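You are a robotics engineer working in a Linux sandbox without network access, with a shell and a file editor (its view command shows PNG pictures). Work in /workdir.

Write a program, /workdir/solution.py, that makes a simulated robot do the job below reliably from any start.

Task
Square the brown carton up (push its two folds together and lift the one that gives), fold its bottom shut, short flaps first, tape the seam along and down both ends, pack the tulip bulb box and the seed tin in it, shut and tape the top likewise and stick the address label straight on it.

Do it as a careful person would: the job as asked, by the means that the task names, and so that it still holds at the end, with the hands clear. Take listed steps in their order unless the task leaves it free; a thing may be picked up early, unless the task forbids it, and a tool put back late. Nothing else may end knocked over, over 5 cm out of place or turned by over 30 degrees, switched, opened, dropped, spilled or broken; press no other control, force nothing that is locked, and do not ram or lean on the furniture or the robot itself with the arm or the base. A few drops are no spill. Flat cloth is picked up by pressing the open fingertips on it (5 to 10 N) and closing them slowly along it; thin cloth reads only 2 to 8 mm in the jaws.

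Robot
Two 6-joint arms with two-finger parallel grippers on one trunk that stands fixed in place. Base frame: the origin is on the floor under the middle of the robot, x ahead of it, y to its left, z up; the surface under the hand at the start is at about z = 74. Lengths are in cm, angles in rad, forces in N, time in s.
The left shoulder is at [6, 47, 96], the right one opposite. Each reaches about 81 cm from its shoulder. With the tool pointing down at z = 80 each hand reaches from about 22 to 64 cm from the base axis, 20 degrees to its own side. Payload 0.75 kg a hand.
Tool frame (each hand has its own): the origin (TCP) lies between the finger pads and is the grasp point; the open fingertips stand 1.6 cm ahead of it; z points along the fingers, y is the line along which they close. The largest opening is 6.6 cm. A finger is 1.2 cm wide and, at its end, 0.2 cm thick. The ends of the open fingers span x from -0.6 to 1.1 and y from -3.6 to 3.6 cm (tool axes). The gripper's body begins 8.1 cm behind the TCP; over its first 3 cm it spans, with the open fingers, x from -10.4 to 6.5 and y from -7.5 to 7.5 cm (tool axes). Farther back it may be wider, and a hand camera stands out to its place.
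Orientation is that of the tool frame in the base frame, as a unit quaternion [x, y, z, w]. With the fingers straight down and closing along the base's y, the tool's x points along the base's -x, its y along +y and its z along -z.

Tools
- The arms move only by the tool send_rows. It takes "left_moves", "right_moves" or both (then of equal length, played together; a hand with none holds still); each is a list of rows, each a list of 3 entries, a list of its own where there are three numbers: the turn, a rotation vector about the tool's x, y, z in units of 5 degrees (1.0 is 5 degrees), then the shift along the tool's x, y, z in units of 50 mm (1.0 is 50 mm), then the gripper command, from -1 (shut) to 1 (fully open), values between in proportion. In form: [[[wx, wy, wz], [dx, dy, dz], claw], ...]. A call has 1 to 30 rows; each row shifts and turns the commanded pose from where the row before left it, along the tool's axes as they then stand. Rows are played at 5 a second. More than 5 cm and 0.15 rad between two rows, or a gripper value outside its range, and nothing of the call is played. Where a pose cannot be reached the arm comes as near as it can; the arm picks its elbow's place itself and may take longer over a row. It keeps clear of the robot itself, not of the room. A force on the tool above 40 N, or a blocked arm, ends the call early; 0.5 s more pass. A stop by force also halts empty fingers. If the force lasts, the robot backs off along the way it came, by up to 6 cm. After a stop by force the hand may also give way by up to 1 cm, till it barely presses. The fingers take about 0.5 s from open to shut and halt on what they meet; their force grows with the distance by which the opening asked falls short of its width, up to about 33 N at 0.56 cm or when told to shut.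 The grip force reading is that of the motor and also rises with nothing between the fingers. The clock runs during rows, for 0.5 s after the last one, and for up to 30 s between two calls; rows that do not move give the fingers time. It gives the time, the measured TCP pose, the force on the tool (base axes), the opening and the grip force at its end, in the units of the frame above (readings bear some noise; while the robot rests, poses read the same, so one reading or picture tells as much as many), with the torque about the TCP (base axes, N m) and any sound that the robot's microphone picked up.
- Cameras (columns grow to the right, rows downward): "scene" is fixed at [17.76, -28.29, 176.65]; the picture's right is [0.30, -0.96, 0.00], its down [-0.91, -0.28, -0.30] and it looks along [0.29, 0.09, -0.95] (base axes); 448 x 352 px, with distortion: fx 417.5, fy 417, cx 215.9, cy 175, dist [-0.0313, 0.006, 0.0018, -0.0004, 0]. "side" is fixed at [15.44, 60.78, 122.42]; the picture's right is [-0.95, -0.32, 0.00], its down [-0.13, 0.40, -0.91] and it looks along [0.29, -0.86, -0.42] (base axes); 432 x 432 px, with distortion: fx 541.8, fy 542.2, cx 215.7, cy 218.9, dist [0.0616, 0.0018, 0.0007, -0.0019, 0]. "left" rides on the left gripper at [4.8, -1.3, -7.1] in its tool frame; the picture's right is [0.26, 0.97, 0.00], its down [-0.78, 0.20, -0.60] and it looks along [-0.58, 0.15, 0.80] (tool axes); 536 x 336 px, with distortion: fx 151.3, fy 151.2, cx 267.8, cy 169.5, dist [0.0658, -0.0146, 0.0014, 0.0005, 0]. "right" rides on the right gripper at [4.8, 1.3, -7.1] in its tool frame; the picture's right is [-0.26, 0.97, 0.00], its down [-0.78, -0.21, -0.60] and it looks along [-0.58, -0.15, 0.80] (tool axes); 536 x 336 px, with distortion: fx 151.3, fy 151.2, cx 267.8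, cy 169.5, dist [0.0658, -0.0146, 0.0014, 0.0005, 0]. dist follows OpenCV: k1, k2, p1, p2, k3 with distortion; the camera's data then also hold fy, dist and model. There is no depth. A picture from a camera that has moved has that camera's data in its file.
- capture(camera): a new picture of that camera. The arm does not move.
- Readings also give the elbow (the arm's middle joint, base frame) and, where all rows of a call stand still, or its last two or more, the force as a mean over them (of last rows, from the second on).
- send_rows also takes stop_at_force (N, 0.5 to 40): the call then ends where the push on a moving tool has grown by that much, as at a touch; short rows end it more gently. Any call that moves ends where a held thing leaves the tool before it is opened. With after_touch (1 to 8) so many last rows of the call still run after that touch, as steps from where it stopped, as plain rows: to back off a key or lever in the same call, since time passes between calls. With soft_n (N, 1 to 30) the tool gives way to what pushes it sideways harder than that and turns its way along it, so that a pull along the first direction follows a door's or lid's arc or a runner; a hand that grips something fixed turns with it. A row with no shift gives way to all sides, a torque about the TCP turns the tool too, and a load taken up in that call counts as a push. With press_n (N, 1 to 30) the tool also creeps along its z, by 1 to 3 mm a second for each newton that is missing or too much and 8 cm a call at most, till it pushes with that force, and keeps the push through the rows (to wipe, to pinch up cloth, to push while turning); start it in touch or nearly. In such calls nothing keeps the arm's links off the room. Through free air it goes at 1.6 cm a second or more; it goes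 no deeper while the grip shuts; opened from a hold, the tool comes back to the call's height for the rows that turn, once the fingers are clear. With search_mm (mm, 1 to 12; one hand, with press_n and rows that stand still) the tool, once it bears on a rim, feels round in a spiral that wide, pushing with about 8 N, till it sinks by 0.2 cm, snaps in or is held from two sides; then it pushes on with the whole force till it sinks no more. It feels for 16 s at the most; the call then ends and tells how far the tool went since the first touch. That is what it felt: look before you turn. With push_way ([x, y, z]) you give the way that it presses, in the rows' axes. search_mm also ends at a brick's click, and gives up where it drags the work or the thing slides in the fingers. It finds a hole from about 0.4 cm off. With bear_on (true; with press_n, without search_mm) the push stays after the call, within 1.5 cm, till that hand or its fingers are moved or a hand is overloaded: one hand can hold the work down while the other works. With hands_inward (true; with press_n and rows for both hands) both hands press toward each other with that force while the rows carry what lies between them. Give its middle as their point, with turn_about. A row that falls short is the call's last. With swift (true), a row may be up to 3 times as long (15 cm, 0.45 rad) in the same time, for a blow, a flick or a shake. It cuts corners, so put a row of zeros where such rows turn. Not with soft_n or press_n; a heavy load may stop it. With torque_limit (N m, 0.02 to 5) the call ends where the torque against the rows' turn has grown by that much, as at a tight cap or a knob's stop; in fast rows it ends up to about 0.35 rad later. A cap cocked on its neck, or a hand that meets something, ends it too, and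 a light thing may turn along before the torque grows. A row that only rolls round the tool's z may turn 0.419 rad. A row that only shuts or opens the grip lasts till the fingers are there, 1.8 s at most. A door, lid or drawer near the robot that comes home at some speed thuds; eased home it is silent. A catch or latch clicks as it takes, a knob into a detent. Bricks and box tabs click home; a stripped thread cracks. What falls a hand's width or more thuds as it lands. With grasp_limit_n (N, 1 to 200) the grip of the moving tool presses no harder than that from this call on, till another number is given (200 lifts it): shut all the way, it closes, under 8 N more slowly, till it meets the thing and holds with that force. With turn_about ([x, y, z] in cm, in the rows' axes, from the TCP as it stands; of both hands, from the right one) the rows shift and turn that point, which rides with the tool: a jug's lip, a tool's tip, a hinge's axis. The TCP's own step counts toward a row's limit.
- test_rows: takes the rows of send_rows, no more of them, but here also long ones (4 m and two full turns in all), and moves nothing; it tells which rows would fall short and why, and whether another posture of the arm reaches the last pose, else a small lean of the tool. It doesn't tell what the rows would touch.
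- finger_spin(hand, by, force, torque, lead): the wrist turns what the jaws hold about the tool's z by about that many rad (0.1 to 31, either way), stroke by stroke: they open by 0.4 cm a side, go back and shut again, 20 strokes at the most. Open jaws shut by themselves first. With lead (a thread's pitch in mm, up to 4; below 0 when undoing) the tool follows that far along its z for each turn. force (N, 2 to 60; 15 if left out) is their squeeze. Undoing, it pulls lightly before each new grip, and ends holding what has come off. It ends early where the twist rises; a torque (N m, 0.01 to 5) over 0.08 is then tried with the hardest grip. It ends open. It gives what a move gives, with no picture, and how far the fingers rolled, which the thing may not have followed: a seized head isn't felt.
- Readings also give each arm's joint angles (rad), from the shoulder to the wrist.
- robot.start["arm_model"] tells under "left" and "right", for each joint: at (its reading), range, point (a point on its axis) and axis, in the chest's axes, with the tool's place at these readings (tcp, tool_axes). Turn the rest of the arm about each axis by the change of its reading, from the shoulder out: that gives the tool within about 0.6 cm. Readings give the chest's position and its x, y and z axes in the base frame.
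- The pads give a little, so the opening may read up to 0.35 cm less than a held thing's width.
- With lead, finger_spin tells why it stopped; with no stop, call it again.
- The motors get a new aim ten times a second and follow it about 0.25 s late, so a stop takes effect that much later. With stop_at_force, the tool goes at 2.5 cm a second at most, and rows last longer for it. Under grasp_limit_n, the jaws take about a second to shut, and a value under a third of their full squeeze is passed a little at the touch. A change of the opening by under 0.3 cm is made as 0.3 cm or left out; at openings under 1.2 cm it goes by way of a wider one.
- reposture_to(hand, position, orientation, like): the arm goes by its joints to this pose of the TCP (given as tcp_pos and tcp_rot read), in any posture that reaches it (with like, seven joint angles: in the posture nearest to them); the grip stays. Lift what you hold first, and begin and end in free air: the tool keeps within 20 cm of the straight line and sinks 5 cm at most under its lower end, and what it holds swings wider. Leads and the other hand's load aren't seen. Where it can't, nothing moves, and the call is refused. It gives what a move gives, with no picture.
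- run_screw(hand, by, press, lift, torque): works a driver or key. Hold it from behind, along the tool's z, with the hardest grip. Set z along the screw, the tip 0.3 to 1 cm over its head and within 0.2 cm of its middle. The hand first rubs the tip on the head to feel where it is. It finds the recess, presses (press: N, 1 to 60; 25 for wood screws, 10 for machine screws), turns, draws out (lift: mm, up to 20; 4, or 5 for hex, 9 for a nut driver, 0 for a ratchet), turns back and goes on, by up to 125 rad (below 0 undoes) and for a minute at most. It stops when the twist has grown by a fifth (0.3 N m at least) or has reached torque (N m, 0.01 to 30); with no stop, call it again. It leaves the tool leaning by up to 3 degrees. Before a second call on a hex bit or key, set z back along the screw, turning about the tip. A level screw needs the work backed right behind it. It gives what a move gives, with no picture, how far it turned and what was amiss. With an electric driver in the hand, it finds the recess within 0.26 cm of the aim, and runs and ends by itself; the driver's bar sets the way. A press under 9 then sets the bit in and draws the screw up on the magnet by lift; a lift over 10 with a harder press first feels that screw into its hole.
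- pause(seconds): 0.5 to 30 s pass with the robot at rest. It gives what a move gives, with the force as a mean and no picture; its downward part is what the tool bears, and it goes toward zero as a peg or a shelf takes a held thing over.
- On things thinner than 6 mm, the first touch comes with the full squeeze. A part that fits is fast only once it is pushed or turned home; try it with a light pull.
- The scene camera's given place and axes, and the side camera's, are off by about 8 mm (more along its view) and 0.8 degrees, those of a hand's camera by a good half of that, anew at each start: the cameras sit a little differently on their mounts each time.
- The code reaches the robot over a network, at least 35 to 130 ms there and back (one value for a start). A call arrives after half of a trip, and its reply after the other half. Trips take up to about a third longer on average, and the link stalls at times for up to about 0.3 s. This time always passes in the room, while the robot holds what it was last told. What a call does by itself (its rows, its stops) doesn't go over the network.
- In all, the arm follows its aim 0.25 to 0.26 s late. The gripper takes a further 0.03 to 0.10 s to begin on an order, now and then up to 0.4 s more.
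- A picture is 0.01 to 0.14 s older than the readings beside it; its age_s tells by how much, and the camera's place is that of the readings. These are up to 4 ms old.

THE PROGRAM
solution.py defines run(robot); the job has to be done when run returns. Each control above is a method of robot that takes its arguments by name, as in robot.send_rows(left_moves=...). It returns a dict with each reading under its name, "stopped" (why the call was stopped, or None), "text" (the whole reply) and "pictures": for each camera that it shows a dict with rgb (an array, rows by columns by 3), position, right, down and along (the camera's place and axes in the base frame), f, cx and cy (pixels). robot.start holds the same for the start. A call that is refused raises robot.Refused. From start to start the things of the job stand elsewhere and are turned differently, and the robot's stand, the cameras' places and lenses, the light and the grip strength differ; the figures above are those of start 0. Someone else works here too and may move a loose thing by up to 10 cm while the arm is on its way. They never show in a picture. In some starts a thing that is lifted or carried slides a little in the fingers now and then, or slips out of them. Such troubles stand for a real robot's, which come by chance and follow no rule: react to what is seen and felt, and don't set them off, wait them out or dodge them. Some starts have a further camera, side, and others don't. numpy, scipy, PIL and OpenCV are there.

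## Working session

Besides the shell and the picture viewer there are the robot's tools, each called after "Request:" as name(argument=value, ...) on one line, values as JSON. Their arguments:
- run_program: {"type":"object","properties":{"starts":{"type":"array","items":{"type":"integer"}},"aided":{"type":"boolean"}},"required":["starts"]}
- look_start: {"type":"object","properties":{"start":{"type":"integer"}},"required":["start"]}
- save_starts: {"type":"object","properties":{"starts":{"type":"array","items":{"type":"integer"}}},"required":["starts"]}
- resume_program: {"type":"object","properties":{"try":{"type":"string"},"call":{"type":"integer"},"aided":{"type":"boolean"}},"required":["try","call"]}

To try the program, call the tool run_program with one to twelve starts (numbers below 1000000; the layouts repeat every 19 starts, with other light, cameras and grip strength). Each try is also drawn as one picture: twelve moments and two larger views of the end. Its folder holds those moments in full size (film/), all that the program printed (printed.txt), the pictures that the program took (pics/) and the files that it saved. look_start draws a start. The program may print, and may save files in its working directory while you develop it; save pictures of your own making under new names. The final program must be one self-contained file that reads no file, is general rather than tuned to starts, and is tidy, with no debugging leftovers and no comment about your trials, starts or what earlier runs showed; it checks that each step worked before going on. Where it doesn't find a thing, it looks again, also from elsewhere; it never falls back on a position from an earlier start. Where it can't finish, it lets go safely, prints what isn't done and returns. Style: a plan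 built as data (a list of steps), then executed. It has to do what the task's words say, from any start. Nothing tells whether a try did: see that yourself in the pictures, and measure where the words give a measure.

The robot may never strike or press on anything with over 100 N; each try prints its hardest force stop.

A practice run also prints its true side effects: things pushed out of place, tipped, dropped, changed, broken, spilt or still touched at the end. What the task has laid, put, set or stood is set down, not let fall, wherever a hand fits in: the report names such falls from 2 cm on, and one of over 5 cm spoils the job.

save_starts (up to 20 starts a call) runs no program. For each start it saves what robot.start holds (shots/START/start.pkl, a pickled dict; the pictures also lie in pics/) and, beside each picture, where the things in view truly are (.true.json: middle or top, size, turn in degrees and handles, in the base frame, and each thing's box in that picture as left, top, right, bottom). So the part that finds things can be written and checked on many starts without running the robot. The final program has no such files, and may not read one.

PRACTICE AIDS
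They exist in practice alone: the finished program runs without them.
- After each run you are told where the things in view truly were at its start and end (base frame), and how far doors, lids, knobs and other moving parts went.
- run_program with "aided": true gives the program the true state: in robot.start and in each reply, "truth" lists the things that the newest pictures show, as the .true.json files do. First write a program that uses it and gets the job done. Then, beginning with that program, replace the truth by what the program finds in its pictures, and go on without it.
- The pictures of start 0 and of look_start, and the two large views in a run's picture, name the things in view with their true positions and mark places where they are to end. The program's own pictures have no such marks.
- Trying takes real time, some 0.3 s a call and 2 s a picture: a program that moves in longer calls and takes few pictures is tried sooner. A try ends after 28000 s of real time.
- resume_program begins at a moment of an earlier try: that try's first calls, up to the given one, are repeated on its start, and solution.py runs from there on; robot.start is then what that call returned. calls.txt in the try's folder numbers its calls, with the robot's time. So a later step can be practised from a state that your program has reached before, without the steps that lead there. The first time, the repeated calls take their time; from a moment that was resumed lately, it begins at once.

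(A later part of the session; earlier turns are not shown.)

```bash
cd /workdir && cat src/20_rig.py
```

```text
# ---------------------------------------------------------------- moving the arms

PARK = {"left": vec(-0.35, -0.85, 2.25, 0, 1.55, -0.35), "right": vec(-0.8, -0.75, 2.15, 0, 1.55, -0.8)}


def grip_for(width):
    return width / 3.3 - 1


class Arm:
    """One arm: what calibration found out about it, and what it was last told."""

    def __init__(self, hand, reading):
        self.hand = hand
        self.offset = np.zeros(6)  # true joint angles less their readings
        self.base = np.zeros(3)  # shift of the whole arm
        self.mount = np.zeros(6)  # shift and turn of its camera, in the camera's axes
        self.grip = 1.0
        self.push = np.zeros(3)  # force that the tool is to exert
        self.adrift = True  # in a posture that straight moves may not get out of
        self.bear()
        self.restart(reading)

    def bear(self, weight=0, centre=0 * Z, lever=0 * Z):
        """Note what the hand holds: its weight, and where that and the push act in the tool's frame."""
        self.weight, self.centre, self.lever = weight, centre, lever

    def restart(self, reading):
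        """Take up from where the arm has come to rest."""
        self.read(reading)
        self.goal, self.sent = self.q.copy(), forward(self.hand, self.q)
        self.drag, self.trim = np.zeros(6), np.zeros(6)
        self.unsure = True  # of the pose that the robot counts its rows from

    def read(self, reading):
        self.q = np.delete(reading[self.hand + "_joint angles"], 2) * JOINT_SIGN[self.hand]
        self.force = vec(*reading[self.hand + "_ft_force"])
        self.width, self.squeeze = reading[self.hand + "_gripper_width"], reading[self.hand + "_finger_force"]

    def true(self, q):
        return shifted(forward(self.hand, q + self.offset), self.base)

    @property
    def pose(self):
        return self.true(self.q)

    @property
    def target(self):
        return self.true(self.goal)

    @property
    def parked(self):
        return np.abs(self.goal - PARK[self.hand]).max() < 0.05

    def solve(self, pose, near):
        q = inverse(self.hand, shifted(pose, -self.base), near + self.offset)
        return None if q is None else q - self.offset

    def leeway(self, q, path):
        """The least room to the joint limits along a path begun in posture q."""
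        least = room(q)
        for a, b in zip(path, path[1:]):
            count = int(max(vec(*gap(a, b)) / (3, 0.1))) + 1
            for i in range(1, count + 1):
                before, q = q, self.solve(between(a, b, i / count), q)
                if q is None:
                    return -9.0
                least = min(least, room(q), 0.6 - np.abs(q - before).max())
        return least

    def posture(self, path):
        """The leeway and joint angles of the best posture to begin a path in."""
        options = [q - self.offset for q in postures(self.hand, shifted(path[0], -self.base))]
        rated = [(self.leeway(q, path), q) for q in options]
        return max(rated, key=lambda r: min(r[0], 0.15) - 0.01 * np.abs(r[1] - self.goal).sum(), default=(-9.0, None))

    def order(self, goal):
        """The pose to command so that the joints get to goal, given friction and the push."""
        self.drag = np.clip(self.drag + (goal - self.goal) / FRICTION.clip(rad(0.2)), -1, 1)
        self.goal = goal
        p, R = forward(self.hand, goal)
        wrench = sum(np.r_[force, skew(R @ at) @ force] for force, at in ((self.push, self.lever), (self.weight * Z, self.centre)))
        give = jacobian(self.hand, goal).T @ wrench / 100 / STIFFNESS
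        give[0] = np.clip(give[0], *vec(-4.5, 4.5) / norm(p - SHOULDER[self.hand]))  # more would count as a blocked arm
        q = goal - SAG + FRICTION * self.drag + self.trim + give
        return forward(self.hand, np.clip(q, JOINT_LOW + 0.005, JOINT_HIGH - 0.005))

    def row(self, pose, grip):
        before = self.sent
        self.sent = pose = between(before, pose, 1 / max(1, *vec(*gap(before, pose)) / (4.95, 0.149)))
        spin, shift = rotvec(before.R.T @ pose.R), before.R.T @ (pose.p - before.p)
        return [(spin / rad(5)).tolist(), (shift / 5).tolist(), float(np.clip(grip, -1, 1))]


class Rig:
    """Moves both arms through true poses."""

    def __init__(self, robot):
        self.robot = robot
        self.arms = {hand: Arm(hand, robot.start) for hand in HANDS}
        self.left, self.right = self.arms.values()
        self.heard, self.moves = "", 0

    def note(self, reading, hands):
        """Take in a reply. A stop makes the measured pose the commanded one, also for a resting hand."""
        self.moves += 1
        self.heard += " ".join(re.findall(r"heard: (.*)", reading["text"])) + " "
        resting = {hand: forward(hand, arm.q) for hand, arm in self.arms.items() if hand not in hands}
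        for arm in self.arms.values():
            arm.read(reading)
        if reading["stopped"]:
            for hand in hands:
                self.arms[hand].restart(reading)
            for hand, pose in resting.items():
                self.arms[hand].sent, self.arms[hand].unsure = pose, True
                self.stay(hand)
            raise Stopped(reading["stopped"])

    def send(self, orders, **options):
        """Command equally long lists of (pose, grip); take up again after a row that fell a little short."""
        done, count, misses = 0, min(map(len, orders.values())), 0
        while done < count:
            batch = {hand: orders[hand][done:done + 30] for hand in orders}
            moves = {hand + "_moves": [self.arms[hand].row(*order) for order in batch[hand]] for hand in batch}
            reading = self.robot.send_rows(**moves, **options)
            self.note(reading, batch)
            short = re.findall(r"(left|right) hand out of reach.*?row (\d+)", reading["text"])
            played = min([int(row) for _, row in short] + [30, count - done])
            for hand in batch if short else ():
                self.arms[hand].sent = batch[hand][played - 1][0]
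            for hand, _ in short:
                self.arms[hand].sent, self.arms[hand].adrift = forward(hand, self.arms[hand].q), True
            done, misses = done + played, misses + bool(short)
            if misses > 4 or any(gap(self.arms[hand].sent, batch[hand][played - 1][0])[0] > 4 for hand, _ in short):
                for arm in map(self.arms.get, batch):
                    arm.goal = arm.q.copy()
                raise Stopped(f"the {short[0][0]} hand fell short")

    def play(self, tracks, hold=0, push=None, grip=None, **options):
        """Play equally long lists of joint angles, changing over to the given pushes and grips on the way."""
        arms = [self.arms[hand] for hand in tracks]
        orders, count = {arm.hand: [(arm.sent, arm.grip)] for arm in arms}, len(tracks[arms[0].hand])
        for i in range(count):
            for arm in arms:
                arm.push = arm.push + ((push or {}).get(arm.hand, arm.push) - arm.push) / (count - i)
                arm.grip = arm.grip + ((grip or {}).get(arm.hand, arm.grip) - arm.grip) / (count - i)
            stride = max(np.abs(tracks[arm.hand][i] - arm.goal).max() for arm in arms)
            legs = [(orders[arm.hand][-1][0], arm.order(tracks[arm.hand][i])) for arm in arms]
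            parts = int(max(stride / 0.25, *[max(vec(*gap(*leg)) / (4.9, 0.147)) for leg in legs])) + 1
            for arm, leg in zip(arms, legs):
                orders[arm.hand] += [(between(*leg, (k + 1) / parts), arm.grip) for k in range(parts)]
        self.send({hand: rows[1:] + rows[-1:] * hold for hand, rows in orders.items()}, **options)

    def move(self, step=3.0, swing=0.11, left=None, right=None, **options):
        """Go straight through a pose or list of poses, by step cm and swing rad a row at most."""
        paths = {hand: [self.arms[hand].target] + ([path] if isinstance(path, Pose) else list(path))
                 for hand, path in zip(HANDS, (left, right)) if path is not None}
        tracks = {hand: [self.arms[hand].goal] for hand in paths}
        for i in range(min(map(len, paths.values())) - 1):
            count = int(max(max(vec(*gap(*path[i:i + 2])) / (step, swing)) for path in paths.values()) + 0.999)
            for hand, path in paths.items():
                for k in range(max(count, 1)):
                    q = self.arms[hand].solve(between(*path[i:i + 2], (k + 1) / max(count, 1)), tracks[hand][-1])
                    if room(q) < -0.16:
                        raise Trouble(f"the {hand} hand cannot reach {path[i + 1].p.round()}")
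                    tracks[hand].append(q)
        self.play({hand: track[1:] for hand, track in tracks.items()}, **options)

    def swing(self, **goals):
        """Go by the joints to these angles."""
        tracks = {}
        for hand, q in goals.items():
            arm = self.arms[hand]
            arm.trim = np.zeros(6)
            if arm.adrift or q[4] * arm.goal[4] < 0:
                self.reposture(arm, q)
            else:
                tracks[hand] = (arm.goal, q)
        if tracks:
            count = 1
            for hand, (a, b) in tracks.items():
                way = [forward(hand, q) for q in np.linspace(a, b, 9)]
                need = [8 * max(vec(*gap(*leg)) / (4.4, 0.135)) for leg in zip(way, way[1:])]
                count = max(count, int(max(*need, np.abs(b - a).max() / 0.2)) + 1)
            self.play({hand: np.linspace(a, b, count + 1)[1:] for hand, (a, b) in tracks.items()})

    def reposture(self, arm, q):
        arm.sent = arm.order(q)
        for _ in range(3):
            try:
                reading = self.robot.reposture_to(
                    hand=arm.hand, position=arm.sent.p.tolist(),
                    orientation=Rotation.from_matrix(arm.sent.R).as_quat().tolist(),
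                    like=np.insert(q * JOINT_SIGN[arm.hand], 2, 0).tolist())
            except self.robot.Refused:
                continue
            arm.adrift = arm.unsure = False
            return self.note(reading, [arm.hand])
        arm.restart(self.robot.pause(seconds=0.5))
        raise Trouble(f"the {arm.hand} arm cannot change its posture")

    def fly(self, **paths):
        """Go by the joints to the first pose of each path, in a posture that can follow the rest."""
        goals = {}
        for hand, path in paths.items():
            path = [path] if isinstance(path, Pose) else list(path)
            leeway, goals[hand] = self.arms[hand].posture(path)
            if leeway < -0.16:
                raise Trouble(f"the {hand} hand cannot work at {path[0].p.round()}")
        self.vault(**goals)

    def vault(self, **goals):
        """Go to these joint angles by way of a safe height."""
        for stage in ({hand: raised(hand, self.arms[hand].goal) for hand in goals},
                      {hand: raised(hand, q) for hand, q in goals.items()}, goals):
            self.swing(**{hand: q for hand, q in stage.items() if np.abs(q - self.arms[hand].goal).max() > 0.03})

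    def park(self, *hands):
        self.vault(**{hand: PARK[hand] for hand in hands or HANDS})
        for hand in hands or HANDS:
            if self.arms[hand].unsure:
                self.reposture(self.arms[hand], PARK[hand])

    def touch(self, hand, goal, force=5):
        """Feel the way toward goal; tell whether the tool met something."""
        try:
            self.move(step=0.25, stop_at_force=force, **{hand: goal})
        except Stopped:
            return True
        return False

    def stay(self, *hands, rows=1, **options):
        self.play({hand: [self.arms[hand].goal] * rows for hand in hands}, **options)

    def press(self, rows=2, **pushes):
        self.stay(*pushes, rows=rows, push=pushes)

    def jaws(self, rows=3, limit=None, **grips):
        for hand, grip in grips.items():
            self.arms[hand].grip = grip
        self.stay(*grips, rows=rows, **({} if limit is None else {"grasp_limit_n": limit}))

    def settle(self, *hands, within=0.15, tries=3):
        """In free air, take out what friction has left of the last move."""
        for _ in range(tries):
            off = [hand for hand in hands if gap(self.arms[hand].pose, self.arms[hand].target)[0] > within]
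            if not off:
                return
            for arm in map(self.arms.get, off):
                error = arm.goal - arm.q
                way = np.where(np.abs(error) > rad(0.08), np.sign(error), 0)
                arm.drag = np.where(way != 0, way, arm.drag)
                arm.trim = np.clip(arm.trim + 0.8 * error * np.abs(way), -rad(1.5), rad(1.5))
            self.stay(*off, rows=2)
```

```bash
cd /workdir && cat src/10_geometry.py | sed -n 1,214p
```

```text
"""Pack a carton with two soft arms: square it, shut and tape it, fill it, label it.

Lengths are in cm, forces in N; angles are in degrees wherever a pose is written down.
"""
import re
from collections import namedtuple
from functools import cache, cached_property
from itertools import product

import cv2
import numpy as np
from scipy import ndimage
from scipy.optimize import least_squares
from scipy.spatial import ConvexHull
from scipy.spatial.transform import Rotation

# ---------------------------------------------------------------- geometry

X, Y, Z = np.eye(3)
rad, deg, norm = np.radians, np.degrees, np.linalg.norm
HANDS = ("left", "right")
TABLE = 74.0
STAND_FRONT, STAND_TOP = 17.8, 84.2  # of the robot's own stand, with the gap that the robot keeps from it
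FINGERTIP = 1.6  # how far the fingertips stand ahead of the TCP

Pose = namedtuple("Pose", "p R")


class Trouble(Exception):
    """A step did not work."""


class Stopped(Trouble):
    """The robot ended a move early."""


def expect(condition, complaint):
    if not condition:
        raise Trouble(complaint)


def vec(*values):
    return np.array(values, float)


def unit(v):
    return np.asarray(v, float) / norm(v)


def skew(v):
    return np.cross(np.eye(3), v)


def rot(rotvec):
    return cv2.Rodrigues(np.asarray(rotvec, float))[0]


def rotvec(R):
    return Rotation.from_matrix(R).as_rotvec()


def turn(axis, degrees):
    return rot(rad(degrees) * axis)


def sin(degrees):
    return np.sin(rad(degrees))


def cos(degrees):
    return np.cos(rad(degrees))


def heading(azimuth):
    return vec(cos(azimuth), sin(azimuth), 0)


def azimuth(v):
    return deg(np.arctan2(v[1], v[0]))


def wrap(angle, period=360.0):
    return (angle + period / 2) % period - period / 2


def aim(az, pitch, roll=0.0):
    """Tool pointing along az, pitch below level; at roll 0 the jaws close level, bulky side up."""
    return turn(Z, az) @ turn(Y, 90 + pitch) @ turn(Z, roll)


def frame(z, x):
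    z = unit(z)
    x = unit(x - z * (x @ z))
    return np.column_stack([x, np.cross(z, x), z])


def tip(p, R):
    """The TCP pose that puts the middle of the fingertips at p."""
    return Pose(p - FINGERTIP * R[:, 2], R)


def tip_of(pose):
    return pose.p + FINGERTIP * pose.R[:, 2]


def shifted(pose, by):
    return Pose(pose.p + by, pose.R)


def between(a, b, s):
    return Pose(a.p + s * (b.p - a.p), a.R @ rot(s * rotvec(a.R.T @ b.R)))


def gap(a, b):
    """Distance (cm) and angle (rad) between two poses."""
    return norm(b.p - a.p), norm(rotvec(a.R.T @ b.R))


class Place:
    """A level frame: s runs along its yaw, t to the left of that, z up."""

    def __init__(self, p, yaw):
        self.p, self.yaw, self.R = vec(*p), yaw, turn(Z, yaw)

    def way(self, s=0, t=0, z=0):
        return self.R @ vec(s, t, z)

    def at(self, s=0, t=0, z=0):
        return self.p + self.way(s, t, z)

    def moved(self, s=0, t=0, z=0, yaw=0):
        return Place(self.at(s, t, z), self.yaw + yaw)

    def toward(self, other, share):
        return Place(self.p + share * (other.p - self.p), self.yaw + share * wrap(other.yaw - self.yaw))

    def local(self, points):
        return (points - self.p) @ self.R

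    def world(self, points):
        return points @ self.R.T + self.p

    def pose(self, pose):
        return Pose(self.world(pose.p), self.R @ pose.R)

    def tool(self, s, t, z, az, pitch, roll=0):
        """The TCP pose with the fingertips at a point of this frame, aimed in this frame."""
        return tip(self.at(s, t, z), aim(self.yaw + az, pitch, roll))


# ---------------------------------------------------------------- kinematics

SHOULDER = {"left": vec(6, 47, 96), "right": vec(6, -47, 96)}
JOINT_SIGN = {"left": vec(-1, 1, 1, -1, 1, -1), "right": np.ones(6)}
JOINT_LOW = vec(-3.054, -1.815, 0.35, -3.054, -1.832, -3.054)
JOINT_HIGH = vec(3.054, 1.221, 3.106, 3.054, 2.199, 3.054)
UPPER_ARM, FOREARM, HAND = vec(5.955, 0, 30), 30.0, 20.0
STIFFNESS = vec(80, 320, 320, 60, 200, 11)  # N m / rad
FRICTION = rad(vec(0.1, 0.75, 0.55, 0.2, 0.25, 0.2))  # how far a joint rests short of its aim
SAG = rad(vec(0, 0.9, 0.5, 0, 0, 0))


def chain(hand, q):
    """The tool's pose and each joint's point and axis."""
    p, R, joints = SHOULDER[hand], np.eye(3), []
    links = (0 * X, UPPER_ARM, FOREARM * X, 0 * X, 0 * X, HAND * X)
    for axis, angle, link in zip((Z, Y, Y, X, Y, X), q - vec(0, 0, np.pi / 2, 0, 0, 0), links):
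        joints.append((p, R @ axis))
        R = R @ rot(angle * axis)
        p = p + R @ link
    return Pose(p, R @ turn(Y, 90)), joints


def forward(hand, q):
    return chain(hand, q)[0]


def jacobian(hand, q):
    pose, joints = chain(hand, q)
    return np.column_stack([np.r_[skew(axis) @ (pose.p - p), axis] for p, axis in joints])


def postures(hand, pose):
    """Both sets of joint angles that give this pose, or nearly; none if it is well out of reach."""
    w = pose.p - HAND * pose.R[:, 2] - SHOULDER[hand]
    upper, bend, d = norm(UPPER_ARM), np.arctan2(UPPER_ARM[0], UPPER_ARM[2]), norm(w)
    if not 8 < d < upper + FOREARM + 1.5:
        return []
    d = min(d, upper + FOREARM - 1e-6)
    q0 = np.arctan2(w[1], w[0])
    q1 = np.arctan2(norm(w[:2]), w[2]) - np.arccos((upper**2 + d**2 - FOREARM**2) / (2 * upper * d)) - bend
    q2 = np.pi + bend - np.arccos((upper**2 + FOREARM**2 - d**2) / (2 * upper * FOREARM))
    M = (rot(q0 * Z) @ rot((q1 + q2 - np.pi / 2) * Y)).T @ pose.R @ turn(Y, -90)
    q3, q4, q5 = np.arctan2(M[1, 0], -M[2, 0]), np.arccos(np.clip(M[0, 0], -1, 1)), np.arctan2(M[0, 1], M[0, 2])
    flip = wrap(vec(q3, q5) + np.pi, 2 * np.pi)
    return [vec(q0, q1, q2, q3, q4, q5), vec(q0, q1, q2, flip[0], -q4, flip[1])]


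def inverse(hand, pose, near):
    """The joint angles for this pose that follow on from near, or None."""
    found = [near + wrap(q - near, 2 * np.pi) for q in postures(hand, pose)]
    return min(found, key=lambda q: np.abs(q - near).sum(), default=None)


def raised(hand, q, height=106):
    """The posture with the shoulder lifted till the hand is high above all things."""
    pose = forward(hand, q)
    lift = (height - tip_of(pose)[2]) / norm((pose.p - SHOULDER[hand])[:2])
    return q - vec(0, np.clip(lift, 0, min(0.7, q[1] - JOINT_LOW[1] - 0.1)), 0, 0, 0, 0)


def room(q):
    """How far (rad) the nearest joint limit is, or the straight wrist, where the arm loses an axis."""
    return -9.0 if q is None else min((q - JOINT_LOW).min(), (JOINT_HIGH - q).min(), abs(q[4]) - 0.1)
```

```bash
cd /workdir && cat src/55_square.py src/85_steps.py
```

```text
# ---------------------------------------------------------------- squaring the carton and standing it up
# The lying carton's frame has its origin on the table at the left fold, and s toward the right fold.

def on_flat(flat, z):
    return flat.tool(FLAT / 2, 0, z, 180, 90, 90)


def at_left_fold(flat, s, z, pitch=66):
    return flat.tool(s, 0, z, 0, pitch, -90)


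def at_right_fold(flat, s, z, pitch=92):
    return flat.tool(FLAT + s + 0.2 + 0.015 * (pitch - 80), 0, z, 180, pitch, 90)


def behind_left_fold(flat, s, z=0, angle=0):
    """The open left hand as a stop: on the table while the wall is a wedge, flatter once the wall is steep."""
    steep = np.interp(angle, (55, 85), (0, 1))
    return flat.tool(s, 0, z + 0.6 + 1.1 * steep, 0, 38 - 7 * steep)


def span_at(angle):
    """The right jaws open along with the fold, or it wedges between the fingertips."""
    return np.interp(angle, (55, 100, 125), (4.9, 6.2, 6.6))


def astride_fold(flat, angle, sink=0.6):
    """The open right hand, with one finger on the top wall and the other outside the raised right fold."""
    depth = np.interp(angle, (40, 65), (2.2, 1.5))
    pitch = deg(np.arccos(depth / span_at(angle)))
    back = span_at(angle) / 2 * sin(pitch) + depth / np.tan(rad(max(angle, pitch)))
    s, z = 2 * (LONG + WIDE * cos(angle)) + 0.15, CARD + 2 * WIDE * sin(angle)
    return flat.tool(s - back, 0, z - sink - depth / 2, 180, pitch, 90)


def slide_carton(job, goal):
    """Press on the flat carton and take it along, circling a little where it has to turn much."""
    rig, start = job.rig, job.flat
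    ends = [place.moved(FLAT / 2) for place in (start, goal)]
    laps = int(max(0, abs(wrap(goal.yaw - start.yaw)) / 2 - norm(ends[1].p - ends[0].p)) / 7 + 0.8)
    path = []
    for share in np.linspace(0, 1, 8 * laps + 2):
        middle, round_about = ends[0].toward(ends[1], share), 1.2 * (heading(360 * laps * share) - X)
        twist = 0.6 * wrap(middle.yaw - start.yaw)  # the fingertips slip round by some of their turn
        path.append(on_flat(Place(middle.p + round_about, middle.yaw + twist).moved(-FLAT / 2), 0.7))
    rig.right.grip = 1
    rig.fly(right=[on_flat(start, 12), *path])
    rig.move(right=on_flat(start, 2.5))
    rig.settle("right")
    rig.move(right=path[0], step=0.6)
    rig.press(right=-9 * Z)
    rig.move(right=path, step=0.7, swing=0.04, hold=2)
    for _ in range(2):
        lag = (path[-1].p - rig.right.pose.p) * (1, 1, 0)
        rig.move(right=shifted(rig.right.target, lag), step=0.7, hold=1)
    rig.move(right=path[-1])
    rig.press(right=0 * Z)
    rig.move(right=shifted(path[-1], 11 * Z))
    rig.park()
    job.flat = goal


def crack_carton(job, left_pitch, right_pitches, force):
    """Push the two folds together, and lift the right one as it gives."""
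    rig, flat = job.rig, job.flat
    along = flat.way(1)

    def rising(angle, off=0):
        return flat.tool(2 * (LONG + WIDE * cos(angle)) + 0.45 + off, 0, 2 * WIDE * sin(angle) - 0.6, 180, 88, 90)

    job.angle = 22
    rig.left.grip = rig.right.grip = -1
    rig.fly(left=[at_left_fold(flat, *stage) for stage in ((-2, 10, 62), (-1, 0, left_pitch), (-1, 0, 58))],
            right=[at_right_fold(flat, 1, 12), at_right_fold(flat, 1, 0), rising(70)])
    rig.move(left=at_left_fold(flat, -1, 3, left_pitch), right=at_right_fold(flat, 1, 3))
    rig.settle(*HANDS)
    rig.move(left=at_left_fold(flat, -1, 1.2, left_pitch), right=at_right_fold(flat, 1, 1.2), step=0.4)
    rig.touch("left", at_left_fold(flat, -1, -1.5, left_pitch), 7)
    rig.press(left=-9 * Z)
    rig.touch("right", at_right_fold(flat, 1, -1.5), 7)
    (s, _, left_z), (_, _, right_z) = flat.local(tip_of(rig.left.target)), flat.local(tip_of(rig.right.pose))
    job.trace("floor", left_z, right_z)
    flat = flat.moved(s + 0.3)
    rig.move(right=at_right_fold(flat, -0.3, right_z + 0.1, right_pitches[0]), step=0.3)
    rig.press(rows=6, left=0.9 * force * along - 9 * Z, right=-force * along)
    job.trace("hands")
    rig.move(right=at_right_fold(flat, -0.6, 2.3, right_pitches[0]), step=0.4)
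    rig.move(right=[at_right_fold(flat, -0.6, 2.3, pitch) for pitch in right_pitches[1:]], swing=0.02, hold=2)
    job.trace("hands")
    for angles, push in ((range(15, 36, 5), 11), (range(40, 71, 5), 6)):
        rig.move(left=[at_left_fold(flat, -0.3, left_z, np.interp(a, (35, 65), (left_pitch, 58))) for a in angles],
                 right=[rising(a) for a in angles], step=1, push={"left": 0.7 * push * along - 7 * Z, "right": -push * along})
        job.trace("hands")
    rig.move(right=[rising(55), rising(40), rising(35, 3), shifted(rising(35, 3), 8 * Z)], step=1.5, push={"right": 0 * Z})
    rig.press(left=0 * Z)
    rig.move(left=[at_left_fold(flat, -1.8, 1, 58), at_left_fold(flat, -2.5, 10, 60)], step=1.5)
    rig.park()


def overbend_carton(job, shift):
    """Raise the walls, take the carton right by shift, and lean it well past square, so that it springs back to square."""
    rig, flat, first = job.rig, job.flat, min(job.angle, 95)
    along, moved = flat.way(1), flat.moved(shift)
    near = shifted(astride_fold(flat, first, 0), 2.2 * along)
    rig.left.grip, rig.right.grip = 1, grip_for(span_at(first))
    rig.fly(left=[behind_left_fold(flat, -3, 7, 90), behind_left_fold(flat, -2, 0, first), behind_left_fold(moved, 0, 0, 100)],
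            right=[shifted(near, 8 * Z), near, astride_fold(flat, 100), astride_fold(moved, 135)])
    rig.move(left=behind_left_fold(flat, -1.8, 1.5, first), right=shifted(near, 1.5 * Z))
    rig.move(left=behind_left_fold(flat, -0.9, 1, first), right=near, step=0.5)
    rig.settle(*HANDS, within=0.2)
    if first < 55:
        rig.touch("left", behind_left_fold(flat, -0.9, -0.8, first), 7)
    low = np.clip(rig.left.target.p[2] - behind_left_fold(flat, 0, 0, first).p[2], -0.4, 0.5)
    rig.move(left=behind_left_fold(flat, -0.6, low, first), right=astride_fold(flat, first + 1, 0), step=0.5,
             push={"left": -6 * (first < 55) * Z})
    job.trace("tube")
    for last, push, down in ((55, 4, 6), (100, 3, 0)):
        angles = np.arange(last, first, -5)[::-1]
        if len(angles):
            rig.move(left=[behind_left_fold(flat, -0.4 - 0.005 * a, low * (a < 85), a) for a in angles],
                     right=[astride_fold(flat, a) for a in angles], step=1, grip={"right": grip_for(span_at(last))},
                     push={"left": 0.6 * push * along - down * Z, "right": -push * along})
            first = last
            job.trace("tube")
    if shift:
        rig.move(left=behind_left_fold(moved, -0.9, 0.3, 100), right=astride_fold(moved, 100), step=1, push={"left": 2.5 * along})
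    rig.press(right=-4 * along - 7 * Z)
    rig.move(left=[behind_left_fold(moved, s, z, 100) for s, z in ((-5, 2.5), (-8, 10), (-12, 19))], step=2, push={"left": 0 * Z})
    rig.move(right=[astride_fold(moved, a) for a in (105, 110, 115, 120, 125)], step=1, grip={"right": 1})
    rig.touch("right", astride_fold(moved, 136), 9)
    rig.stay("right", rows=12)
    job.trace("tube")
    rig.move(right=[astride_fold(moved, a, 0.5) for a in range(125, 99, -5)], step=1, push={"right": 0 * Z})
    rig.move(right=shifted(rig.right.target, -8 * rig.right.target.R[:, 2]))
    rig.park()
    job.flat, job.angle = moved, 85


def to_near_flap(top, pitch, swivel):
    """The way of the right hand onto the near flap of the lying carton's top wall."""
    def hand(depth, extra):
        R = aim(top.yaw + 90, pitch + extra, -90) @ turn(Y, swivel)
        return tip(top.at(0, -HIGH - 1.3) - depth * R[:, 2], R)

    return [shifted(hand(9, 10), 7 * Z), shifted(hand(8.5, 5), -1.3 * Z), shifted(hand(4, 2), -0.5 * Z), hand(0, 0)]


def top_wall(flat, angle):
    return flat.moved(LONG + 2 * WIDE * cos(angle), 0, CARD / 2 + 2 * WIDE * sin(angle))


def standing_up(top, goal, pitch, swivel):
    """The way of the pinched flap from the lying carton to the one that stands on its top flaps."""
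    def hand(place, z, pitch):
        return tip(place.at(z=z), aim(place.yaw + 90, pitch, -90) @ turn(Y, swivel))

    start, end = top.moved(t=-HIGH - 1.3), goal.moved(t=WIDE, z=1.3)
    return [hand(start, 11, pitch), hand(start.toward(end, 0.4), 15, 42), hand(end.moved(t=-3), 10, 72),
            hand(end, 3.5, 87), hand(end, -0.3, 87), hand(end, 8, 80)]


def stand_carton(job, goal, pitch, swivel):
    """Pinch a bottom flap, let the carton hang from it, and set it down on its top flaps."""
    rig, top = job.rig, top_wall(job.flat, job.angle)
    approach, way = to_near_flap(top, pitch, swivel), standing_up(top, goal, pitch, swivel)
    rig.right.grip = 1
    rig.fly(right=approach + way)
    rig.move(right=approach[1])
    rig.settle("right")
    rig.move(right=approach[2:], step=1.5)
    for limit in (15, 200):
        if rig.right.width > 0.8:
            rig.jaws(rows=6, limit=limit, right=-1)
    job.trace("hands")
    rig.move(right=way[:4], push={"right": 0.9 * Z})
    rig.settle("right")
    rig.move(right=way[4], step=0.7, hold=1, push={"right": 0 * Z})
    job.trace("hands")
    rig.jaws(right=0)
    rig.move(right=way[5])
    rig.park()
    job.box = goal


# ---------------------------------------------------------------- the steps and their checks

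def calibrate(job):
    job.rig.park()
    views = job.eyes.survey("left") + job.eyes.survey("right")
    expect(len(views) > 5, "the hand cameras did not make out the table")
    misfit = job.eyes.calibrate(views)
    job.trace("misfit", misfit)
    for hand in HANDS:
        expect(sum(view[0] == hand and m < 60 for view, m in zip(views, misfit)) > 3, f"the {hand} views disagree")


def take_stock(job):
    job.find_label()
    job.find_table()
    job.find_gun()
    job.find_lying_carton()
    for item in (TULIPS, TIN):
        job.find_item(item)
    job.places = {"gun": job.gun, "flat": lying_place(job),
                  "bottom": standing_place(job, ON_FLAPS, standing_needs(ON_FLAPS), 67.5, 12),
                  "packing": standing_place(job, ON_BOTTOM, standing_needs(ON_BOTTOM)[:1], 59, 24),
                  "top": standing_place(job, ON_BOTTOM, standing_needs(ON_BOTTOM), 66.5, 12)}
    job.trace("places")


def clear_way(job, item):
    room = working_room(job)
    if item_strain(job, item, job.find_item(item), room) > 0.1:
        move_item(job, item, waiting_place(job, item, room))
        expect(item_strain(job, item, job.find_item(item), room) < 1, f"the {item.name} is still in the way")


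def place_carton(job):
    def off():
        return max(norm(job.flat.at(s) - goal.at(s)) for s in (0, FLAT))

    def good():
        return off() < 1.5 or off() < 4 and lying_strain(job, job.flat) < lying_strain(job, goal) + 1 + 2 * job.attempt

    goal = job.places["flat"]
    job.find_lying_carton()
    if not good():
        slide_carton(job, goal)
        job.find_lying_carton()
        expect(good(), "the flat carton did not come along")


def open_carton(job):
    job.find_lying_carton()
    if job.angle < 12:
        place_carton(job)
        crack_carton(job, 66, (89, 85), 24 + 2 * job.attempt)
        job.find_lying_carton()
    expect(job.angle >= 12, "the fold did not give")


def square_carton(job):
    job.find_lying_carton()
    overbend_carton(job, best_shift(job, job.flat, lying_needs()[-1], pinch_needs(85))[1])
    job.find_lying_carton()
    expect(72 < job.angle < 105, "the carton is not square")


def raise_carton(job):
    job.find_lying_carton()
    goal, top = job.places["bottom"], top_wall(job.flat, job.angle)

    def dislike(way):
        leeway = job.rig.right.posture(to_near_flap(top, *way) + standing_up(top, goal, *way))[0]
        return needs[way].strain(job, job.flat) + way[0] / 10 + abs(way[1]) / 50 + shortfall(20 * (leeway - 0.1))

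    needs = pinch_needs(job.angle)
    job.trace("pinch", min(needs, key=dislike))
    stand_carton(job, goal, *min(needs, key=dislike))
    job.find_box(job.box, OPEN)


def fold_short_flaps(job):
    job.find_box(job.box, OPEN)
    crease_short_flaps(job)
    job.rig.park()
    job.find_box(job.box, CREASED)


def fold_long_flaps(job):
    pin_short_flaps(job)
    job.trace("box")
    fold_far_flap(job)
    job.trace("box")
    fold_near_flap(job)
    job.trace("box")
    hand_over_flaps(job)
    job.holding = True
    job.rig.park("right")
    job.find_box(job.box, SHUT, lookouts=())


def fetch_gun(job):
    job.find_box(job.box, SHUT, lookouts=())
    job.find_gun()
    take_gun(job)


def tape_seam(job):
    rig, strip = job.rig, Strip(job)
    strip.start()
    strip.run_along()
    strip.finish()
    rig.move(left=[shifted(rig.left.target, by) for by in (3 * Z, job.box.way(-10, 8, 14))], push={"left": 0 * Z})
    job.holding = False
    rig.park("left")


def put_gun_back(job):
    return_gun(job)
    job.find_gun()
    home = job.places["gun"]
    expect(norm(job.gun.at(9) - home.at(9)) < 4.5 and abs(wrap(job.gun.yaw - home.yaw)) < 25, "the tape gun is out of place")
    job.find_box(job.box, SHUT)
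    tape_at_ends(job)


def turn_carton(job):
    turn_over(job)
    job.find_box(job.box, OPEN)


def pack_item(job, item):
    job.find_box(job.box, OPEN)
    job.find_item(item)
    pack(job, item)


def bring_carton(job, goal):
    shift_carton(job, goal)
    job.find_box(goal, job.flaps)
    expect(norm(goal.p - job.box.p) < 2 and abs(goal.yaw - job.box.yaw) < 6, "the carton did not come along")


def place_for_closing(job):
    job.find_box(job.box, OPEN)
    bring_carton(job, job.places["top"])


def clear_feeder(job):
    job.find_label()
    goal = labelling_place(job)
    job.trace("az", goal.p - job.box.p)
    if norm(goal.p - job.box.p) > 0:
        bring_carton(job, goal)


def label_carton(job):
    job.find_label()
    grips = label_grips(job)
    take_label(job, *min(grips, key=lambda grip: label_strain(job.box, *grips[grip])))
    job.trace("az", job.label_grip)
    stick_label(job)


Step = namedtuple("Step", "what action details tries back", defaults=((), 1, 0))  # back: steps to repeat before a new try

PLAN = [
    Step("calibrate the arms", calibrate, tries=2),
    Step("find the things", take_stock, tries=2),
    Step("stand the tulip bulb box out of the way", clear_way, (TULIPS,), 4),
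    Step("stand the seed tin out of the way", clear_way, (TIN,), 4),
    Step("slide the flat carton to where there is room", place_carton, tries=3),
    Step("push the folds together and lift one", open_carton, tries=4),
    Step("square the carton up", square_carton, tries=2),
    Step("stand the carton bottom up", raise_carton),
    Step("fold the bottom's short flaps", fold_short_flaps),
    Step("fold the bottom's long flaps", fold_long_flaps, tries=3, back=1),
    Step("take the tape gun", fetch_gun, tries=4),
    Step("tape the bottom", tape_seam, tries=2, back=1),
    Step("put the tape gun back", put_gun_back),
    Step("turn the carton over", turn_carton),
    Step("pack the tulip bulb box", pack_item, (TULIPS,), 3),
    Step("pack the seed tin", pack_item, (TIN,), 3),
    Step("slide the carton to where both arms reach it", place_for_closing, tries=3),
    Step("fold the top's short flaps", fold_short_flaps),
    Step("fold the top's long flaps", fold_long_flaps, tries=3, back=1),
    Step("take the tape gun again", fetch_gun, tries=4),
    Step("tape the top", tape_seam, tries=2, back=1),
    Step("put the tape gun back again", put_gun_back),
    Step("make room at the label feeder", clear_feeder, tries=2),
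    Step("stick the label on", label_carton),
]


def let_go(job, hands):
    """Stop pushing, lay the gun down, open the fingers and take the hands clear; tell whether that worked."""
    rig = job.rig
    for _ in range(3):
        try:
            if job.held and rig.right.width > 1.5:
                return_gun(job)
            job.held = None
            rig.right.bear()
            rig.stay(*hands, rows=3, push=dict.fromkeys(hands, 0 * Z), grip=dict.fromkeys(hands, 1))
            rig.park(*hands)
            return True
        except Trouble as trouble:
            print(f"Trouble with letting go: {trouble}")
    return False


def carry_out(job, plan, done=0):
    """Work through the plan; give the number of steps done."""
    failures = [0] * len(plan)
    while done < len(plan):
        step, job.attempt = plan[done], failures[done]
        job.trace("step", done)
        try:
            step.action(job, *step.details)
            done += 1
        except Trouble as trouble:
            print(f"Trouble with '{step.what}': {trouble}")
            failures[done] += 1
            if not let_go(job, HANDS[job.holding:]) or failures[done] == step.tries:
                let_go(job, HANDS)
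                break
            done -= step.back
    return done


def run(robot):
    done = carry_out(Job(robot), PLAN)
    if done < len(PLAN):
        print("Not done:", "; ".join(step.what for step in PLAN[done:]))
    else:
        print("The carton is packed, taped and labelled.")
```

```bash
cd /workdir && cat dev.py; cat t23.py
```

```text
# ---------------- development harness (not part of the final program)
import warnings; warnings.simplefilter("ignore")
import os,pickle,base64,zlib,time,traceback,io
np.set_printoptions(suppress=True,precision=2,linewidth=200)
_print=print
MOCK=bool(os.environ.get('MOCK')); TRACE=set(); LOG=[]
def log(*a,end='\n'): LOG.append(' '.join(map(str,a))+end); MOCK and _print(*a,end=end)
def flush():
    if not MOCK: open('log.txt','w').write(''.join(LOG))
class Proxy:
    def __init__(s,robot,n=0): s.r=robot; s.n=n; s.start=robot.start; s.Refused=robot.Refused; s.truth={}; s.all={}; s.t=0; s.pics=0; s.note(robot.start)
    def note(s,r):
        if isinstance(r.get('truth'),list) and r['truth']: s.truth={t['name']:t for t in r['truth']}; s.all.update(s.truth)
        if 'left_tcp_pos' in r: s.last=r; s.t=r.get('t',0)
    def __getattr__(s,k):
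        if k.startswith('__') or k=='r': raise AttributeError(k)
        def f(**kw):
            s.n+=1
            try: r=getattr(s.r,k)(**kw)
            except s.Refused as e: log('  REFUSED',s.n,k,kw.get('hand'),np.round(s.last[kw['hand']+'_joint angles'],2) if 'hand' in kw else '',np.round(kw.get('like',0),2),e); raise
            s.note(r); s.pics+=k=='capture'
            ex=[l[:200] for l in r.get('text','').split('\n') if l.strip() and 'stops so far' not in l and not l.startswith(('t:','left_','right_','left joints','right joints','chest ','truth','picture'))] if k!='capture' else []
            if ex and not MOCK: log('  [',s.n,ex,']') if 'heard' not in ex[0] or len(ex)>1 else log(ex[0][7:].upper(),end=' ')
            return r
        return f
    def __getstate__(s): return {'n':s.n,'all':s.all,'last':{k:v for k,v in s.last.items() if k!='pictures'}}
Eyes.__getstate__=lambda s:{**s.__dict__,'latest':{}}
class _P(pickle.Pickler):
    def persistent_id(s,o):
        if isinstance(o,type) and globals().get(o.__name__) is o and o.__module__==__name__: return o.__name__
class _U(pickle.Unpickler):
    def persistent_load(s,n): return globals()[n]
def ck(job,name):
    if not MOCK: f=io.BytesIO(); _P(f).dump(job); open(f'ck_{name}.bin','wb').write(zlib.compress(f.getvalue()))
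    log(f'== {name} call {job.rig.robot.n} t {job.rig.robot.t:.0f}'); flush()
def restore(robot):
    job=_U(io.BytesIO(zlib.decompress(base64.b64decode(SAVED)))).load(); old=job.rig.robot.__dict__
    if MOCK: robot.load(old['last'],old['all'],{h:a.sent for h,a in job.rig.arms.items()})
    job.rig.robot=Proxy(robot,old['n']); job.rig.robot.all={**old['all'],**job.rig.robot.all}; job.rig.robot.last=old['last']; job.rig.heard=''; job.__dict__.setdefault('holding',False); job.places.setdefault('gun',job.gun); [a.__dict__.setdefault('unsure',False) for a in job.rig.arms.values()]; return job
def show(job,*hands,tag=''):
    for h in hands:
        a=job.rig.arms[h]; p,t=a.pose,a.target
        log(f' {tag}{h[0]} tip',tip_of(t).round(1),'err',(tip_of(p)-tip_of(t)).round(2),deg(rotvec(p.R@t.R.T)).round(1),'F',a.force.round(0),'w',a.width)
def tbox(T):
    T={k[13:]:v for k,v in T.items() if k.startswith('brown carton')}
    ax=lambda **S:unit(sum(s*vec(*T[n.replace('_',' ')]['axis']) for n,s in S.items() if n.replace('_',' ') in T))
    a=ax(left_wall=-1,right_wall=-1,back_wall=-1)
    e=ax(front_bottom_flap=-1,back_bottom_flap=1,front_top_flap=1,back_top_flap=-1)
    u=ax(left_bottom_flap=1,right_bottom_flap=-1,left_top_flap=-1,right_top_flap=1)
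    c=np.mean([vec(*T[n]['centre'])+d for n,d in (('left wall',10.68*e),('right wall',-10.68*e),('back wall',-7.68*u),('',7.68*u)) if n in T],0)
    e=unit(e-a*(a@e)); return c,np.column_stack([e,a,np.cross(e,a)]),deg(np.arccos(e@u))
def describe(T):
    s=' '.join(f"{n[13:].replace(' wall','W').replace(' bottom flap','B').replace(' top flap','T')}={t['now']:.0f}" for n,t in sorted(T.items()) if "now" in t and (abs(t["now"])>2.5 or "wall" in n) and n[13:] not in ("back wall","right wall"))
    try: c,R,th=tbox(T); s+=f" c={c.round(1)} yaw={wrap(azimuth(R[:,0])+90,180)-90:.0f} ez={R[2,0]:.2f} a={R[:,1].round(2)}"
    except Exception: pass
    return s
def state(job,*cams,tag=''):
    r=job.rig.robot; T={}
    for c in cams or ('scene',): r.truth={}; r.capture(camera=c); T.update(r.truth)
    r.truth=T; log('   ',tag,describe(T)); return T
def gun_pose(job,cam='right'):
    r=job.rig.robot
    if cam: r.capture(camera=cam)
    g=r.all['red tape gun']; P=job.rig.right.pose; h=vec(*g['handles'][0]); d=vec(*g['centre'])-h
    w=unit(np.cross(d,P.R[:,1])); u=turn(w,-deg(np.arctan2(1.8,9.35)))@unit(d); G=np.column_stack([u,np.cross(w,u),w]); return Pose(P.R.T@(h-P.p),P.R.T@G)
pl=lambda p:f"({p.p[0]:.1f},{p.p[1]:.1f},{p.yaw:.0f})"
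def report(job,name,place,extras,match,picture):
    r=job.rig.robot; T=r.truth; s=f"   see {name} {pl(place) if place else ''} {np.round(extras,1) if len(extras) else ''} m={match:.2f} #{r.n}"
    try:
        if name=='held': h=gun_pose(job,None); s+=f" true {deg(np.arctan2(h.R[0,0],h.R[2,0])):.1f} {(h.R.T@h.p).round(1)} roller err {(held_pose(*extras).p+held_pose(*extras).R@ROLLER-h.p-h.R@ROLLER).round(1)}"
        elif 'carton' in name:
            s+=' | '+describe(T); w=T['brown carton']
            if name[0]=='l': s+=f" front err {(place.at(LONG)-w['centre'])[:2].round(1)} {wrap(place.yaw-w['yaw'],90):.1f}"
            else: l=place.local(vec(*w['centre'])); s+=f" wall {l.round(1)} {wrap(place.yaw-w['yaw'],180):.1f}"
        else:
            t=T[{'label':'address label','tape gun':'red tape gun'}.get(name,name)]; c=t['handles'][0] if name=='tape gun' else t['centre']
            s+=f" err {(place.p-c)[:2].round(1)} {wrap(place.yaw-t['yaw'],90):.0f}"
    except Exception as e: pass
    log(s)
Job.report=report
def trace(job,k,*a):
    arm=job.rig.right; box=job.box; r=job.rig.robot
    if k=='step':
        if a[0]>FIRST: ck(job,str(a[0])); globals()['FIRST']=a[0]
        log('##',a[0],PLAN[a[0]].what)
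        if MOCK: r.r.step=a[0]
        return
    if k=='places': log('   places',{n:pl(p) for n,p in job.places.items()},'from',pl(job.flat),'leaflet',[(pl(b.place),b.half.round()) for b in job.leaflet[:1]]); return
    if k in('misfit','floor','az','pinch'): log('  ',k,*[np.round(x,1 if k!='misfit' else 0) for x in a]); return
    if MOCK: return
    if k=='hands': show(job,*HANDS); return
    aided=bool(r.all) and k in TRACE
    if k=='roller':
        f=lambda P:box.local(P.p+P.R@arm.lever).round(1); s=''
        if aided: h=gun_pose(job); P=arm.pose; G=box.R.T@P.R@h.R; s=f"true {box.local(P.p+P.R@(h.p+h.R@ROLLER)).round(1)} lean {deg(np.arctan2(G[0,0],-G[2,0])):.0f}"
        log('  ',f(arm.target),f(arm.pose),(box.R.T@arm.force).round(),arm.width,s,'Mz',round(-100*arm.pose.R[:,2]@r.last['right_moment']))
        if 'slide' in TRACE:
            L=job.rig.left; r.truth={}; r.capture(camera='scene'); T=r.truth; s=''
            try: c,R,th=tbox(T); s=f"box {box.local(c).round(1)} yaw {wrap(azimuth(R[:,0])-box.yaw,180):.0f} ez {R[2,0]:.2f} "+' '.join(f"{n[13]}{n.split()[-2][0].upper()}{t['now']:.0f}" for n,t in sorted(T.items()) if 'flap' in n and 'now' in t)
            except Exception: pass
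            log('        L',box.local(tip_of(L.pose)).round(1),(box.R.T@L.force).round(),s)
            job.rolls=getattr(job,'rolls',0)+1
            if job.rolls==globals().get('ROLLS'): raise KeyError('enough')
        return
    if k=='item': show(job,'left')
    if not aided: return
    if k in('box','tube'): show(job,*HANDS); state(job,'scene')
    if k=='label': r.capture(camera='scene'); l=r.all['address label']; log('   label',box.local(vec(*l['centre'])).round(1),round(wrap(l['yaw']+90-box.yaw)),l['tilt'],l['foot_top_z'])
    if k=='item': r.capture(camera='left'); t=r.all[a[0].name]; log('    item',t['centre'],t['yaw'],t['tilt'],box and box.local(vec(*t['centre'])).round(1))
    if k=='gun': r.capture(camera='right'); g=r.all['red tape gun']; log('  gun',g['handles'][0],g['yaw'],g['tilt'],g['foot_top_z']); show(job,'right')
Job.trace=trace

def go(robot,first=0,last=99,job=None):
    global print
    job=job or (restore(robot) if 'SAVED' in globals() else Job(Proxy(robot))); globals()['JOB']=job
    if MOCK: robot.job=job
    def print(*a): log(*a); MOCK or _print(*a)
    try:
        globals()['FIRST']=first
        n=carry_out(job,PLAN[:last],first)
        if n<len(PLAN[:last]): print('GAVE UP at',n)
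        else: ck(job,str(n))
    except Exception as e:
        if MOCK: raise
        print('CRASH',repr(e)[:200]); log(traceback.format_exc())
    flush(); return job
DATA=[]
def _note(s,r,hands,o=Rig.note):
    if not MOCK and not r['stopped']:
        for h in hands:
            a=s.arms[h]; q=np.delete(r[h+'_joint angles'],2)*JOINT_SIGN[h]; c=inverse(h,a.sent,q)
            if c is not None: DATA.append(np.r_[FIRST,s.robot.n,h=='right',q,c,a.goal,r[h+'_ft_force'],r[h+'_moment'],a.push,a.lever,a.weight*a.centre])
    return o(s,r,hands)
Rig.note=_note
_flush=flush
def flush():
    _flush()
    if not MOCK: np.save('data.npy',np.array(DATA))
import numpy as np,glob,cv2,sys
from collections import defaultdict
exec(open('src/10_geometry.py').read())
np.set_printoptions(suppress=True,precision=1,linewidth=200,formatter={'float':lambda x:f"{x:5.1f}"})
G=defaultdict(list)
for f in sorted(glob.glob(f'runs/{sys.argv[1]}*/data.npy')):
    D=np.load(f); seen=defaultdict(int)
    for r in D[(norm(D[:,27:30],axis=1)>1.1)&(norm(D[:,33:36],axis=1)==0)]:
        st=int(r[0]); st={17:8,18:9}.get(st,st)
        if st in (2,3,14,15) or len(sys.argv)>2 and str(st) not in sys.argv[2:]: continue
        hand=HANDS[int(r[2])]; R=turn(Z,-82 if st<8 else -61); k=(st,hand[0],round(norm(r[27:29]),1),round(r[29],1)); seen[k,r[0]]+=1
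        if seen[k,r[0]]>(4 if st==13 else 2): continue
        P,Q=forward(hand,r[3:9]),forward(hand,r[15:21])
        G[k+(seen[k,r[0]],)].append(np.r_[r[27:30]@R,-r[21:24]@R,(tip_of(P)-tip_of(Q))@R,deg(rotvec(P.R@Q.R.T))@R])
for k,v in sorted(G.items(),key=lambda kv:kv[0][0]):
    v=np.array(v); m=v.mean(0); print(k[0],k[1],len(v),'push',m[:3],'F',m[3:6],'err',m[6:9],'sd',v[:,6:9].std(0).max().round(1),'rot',m[9:])
```

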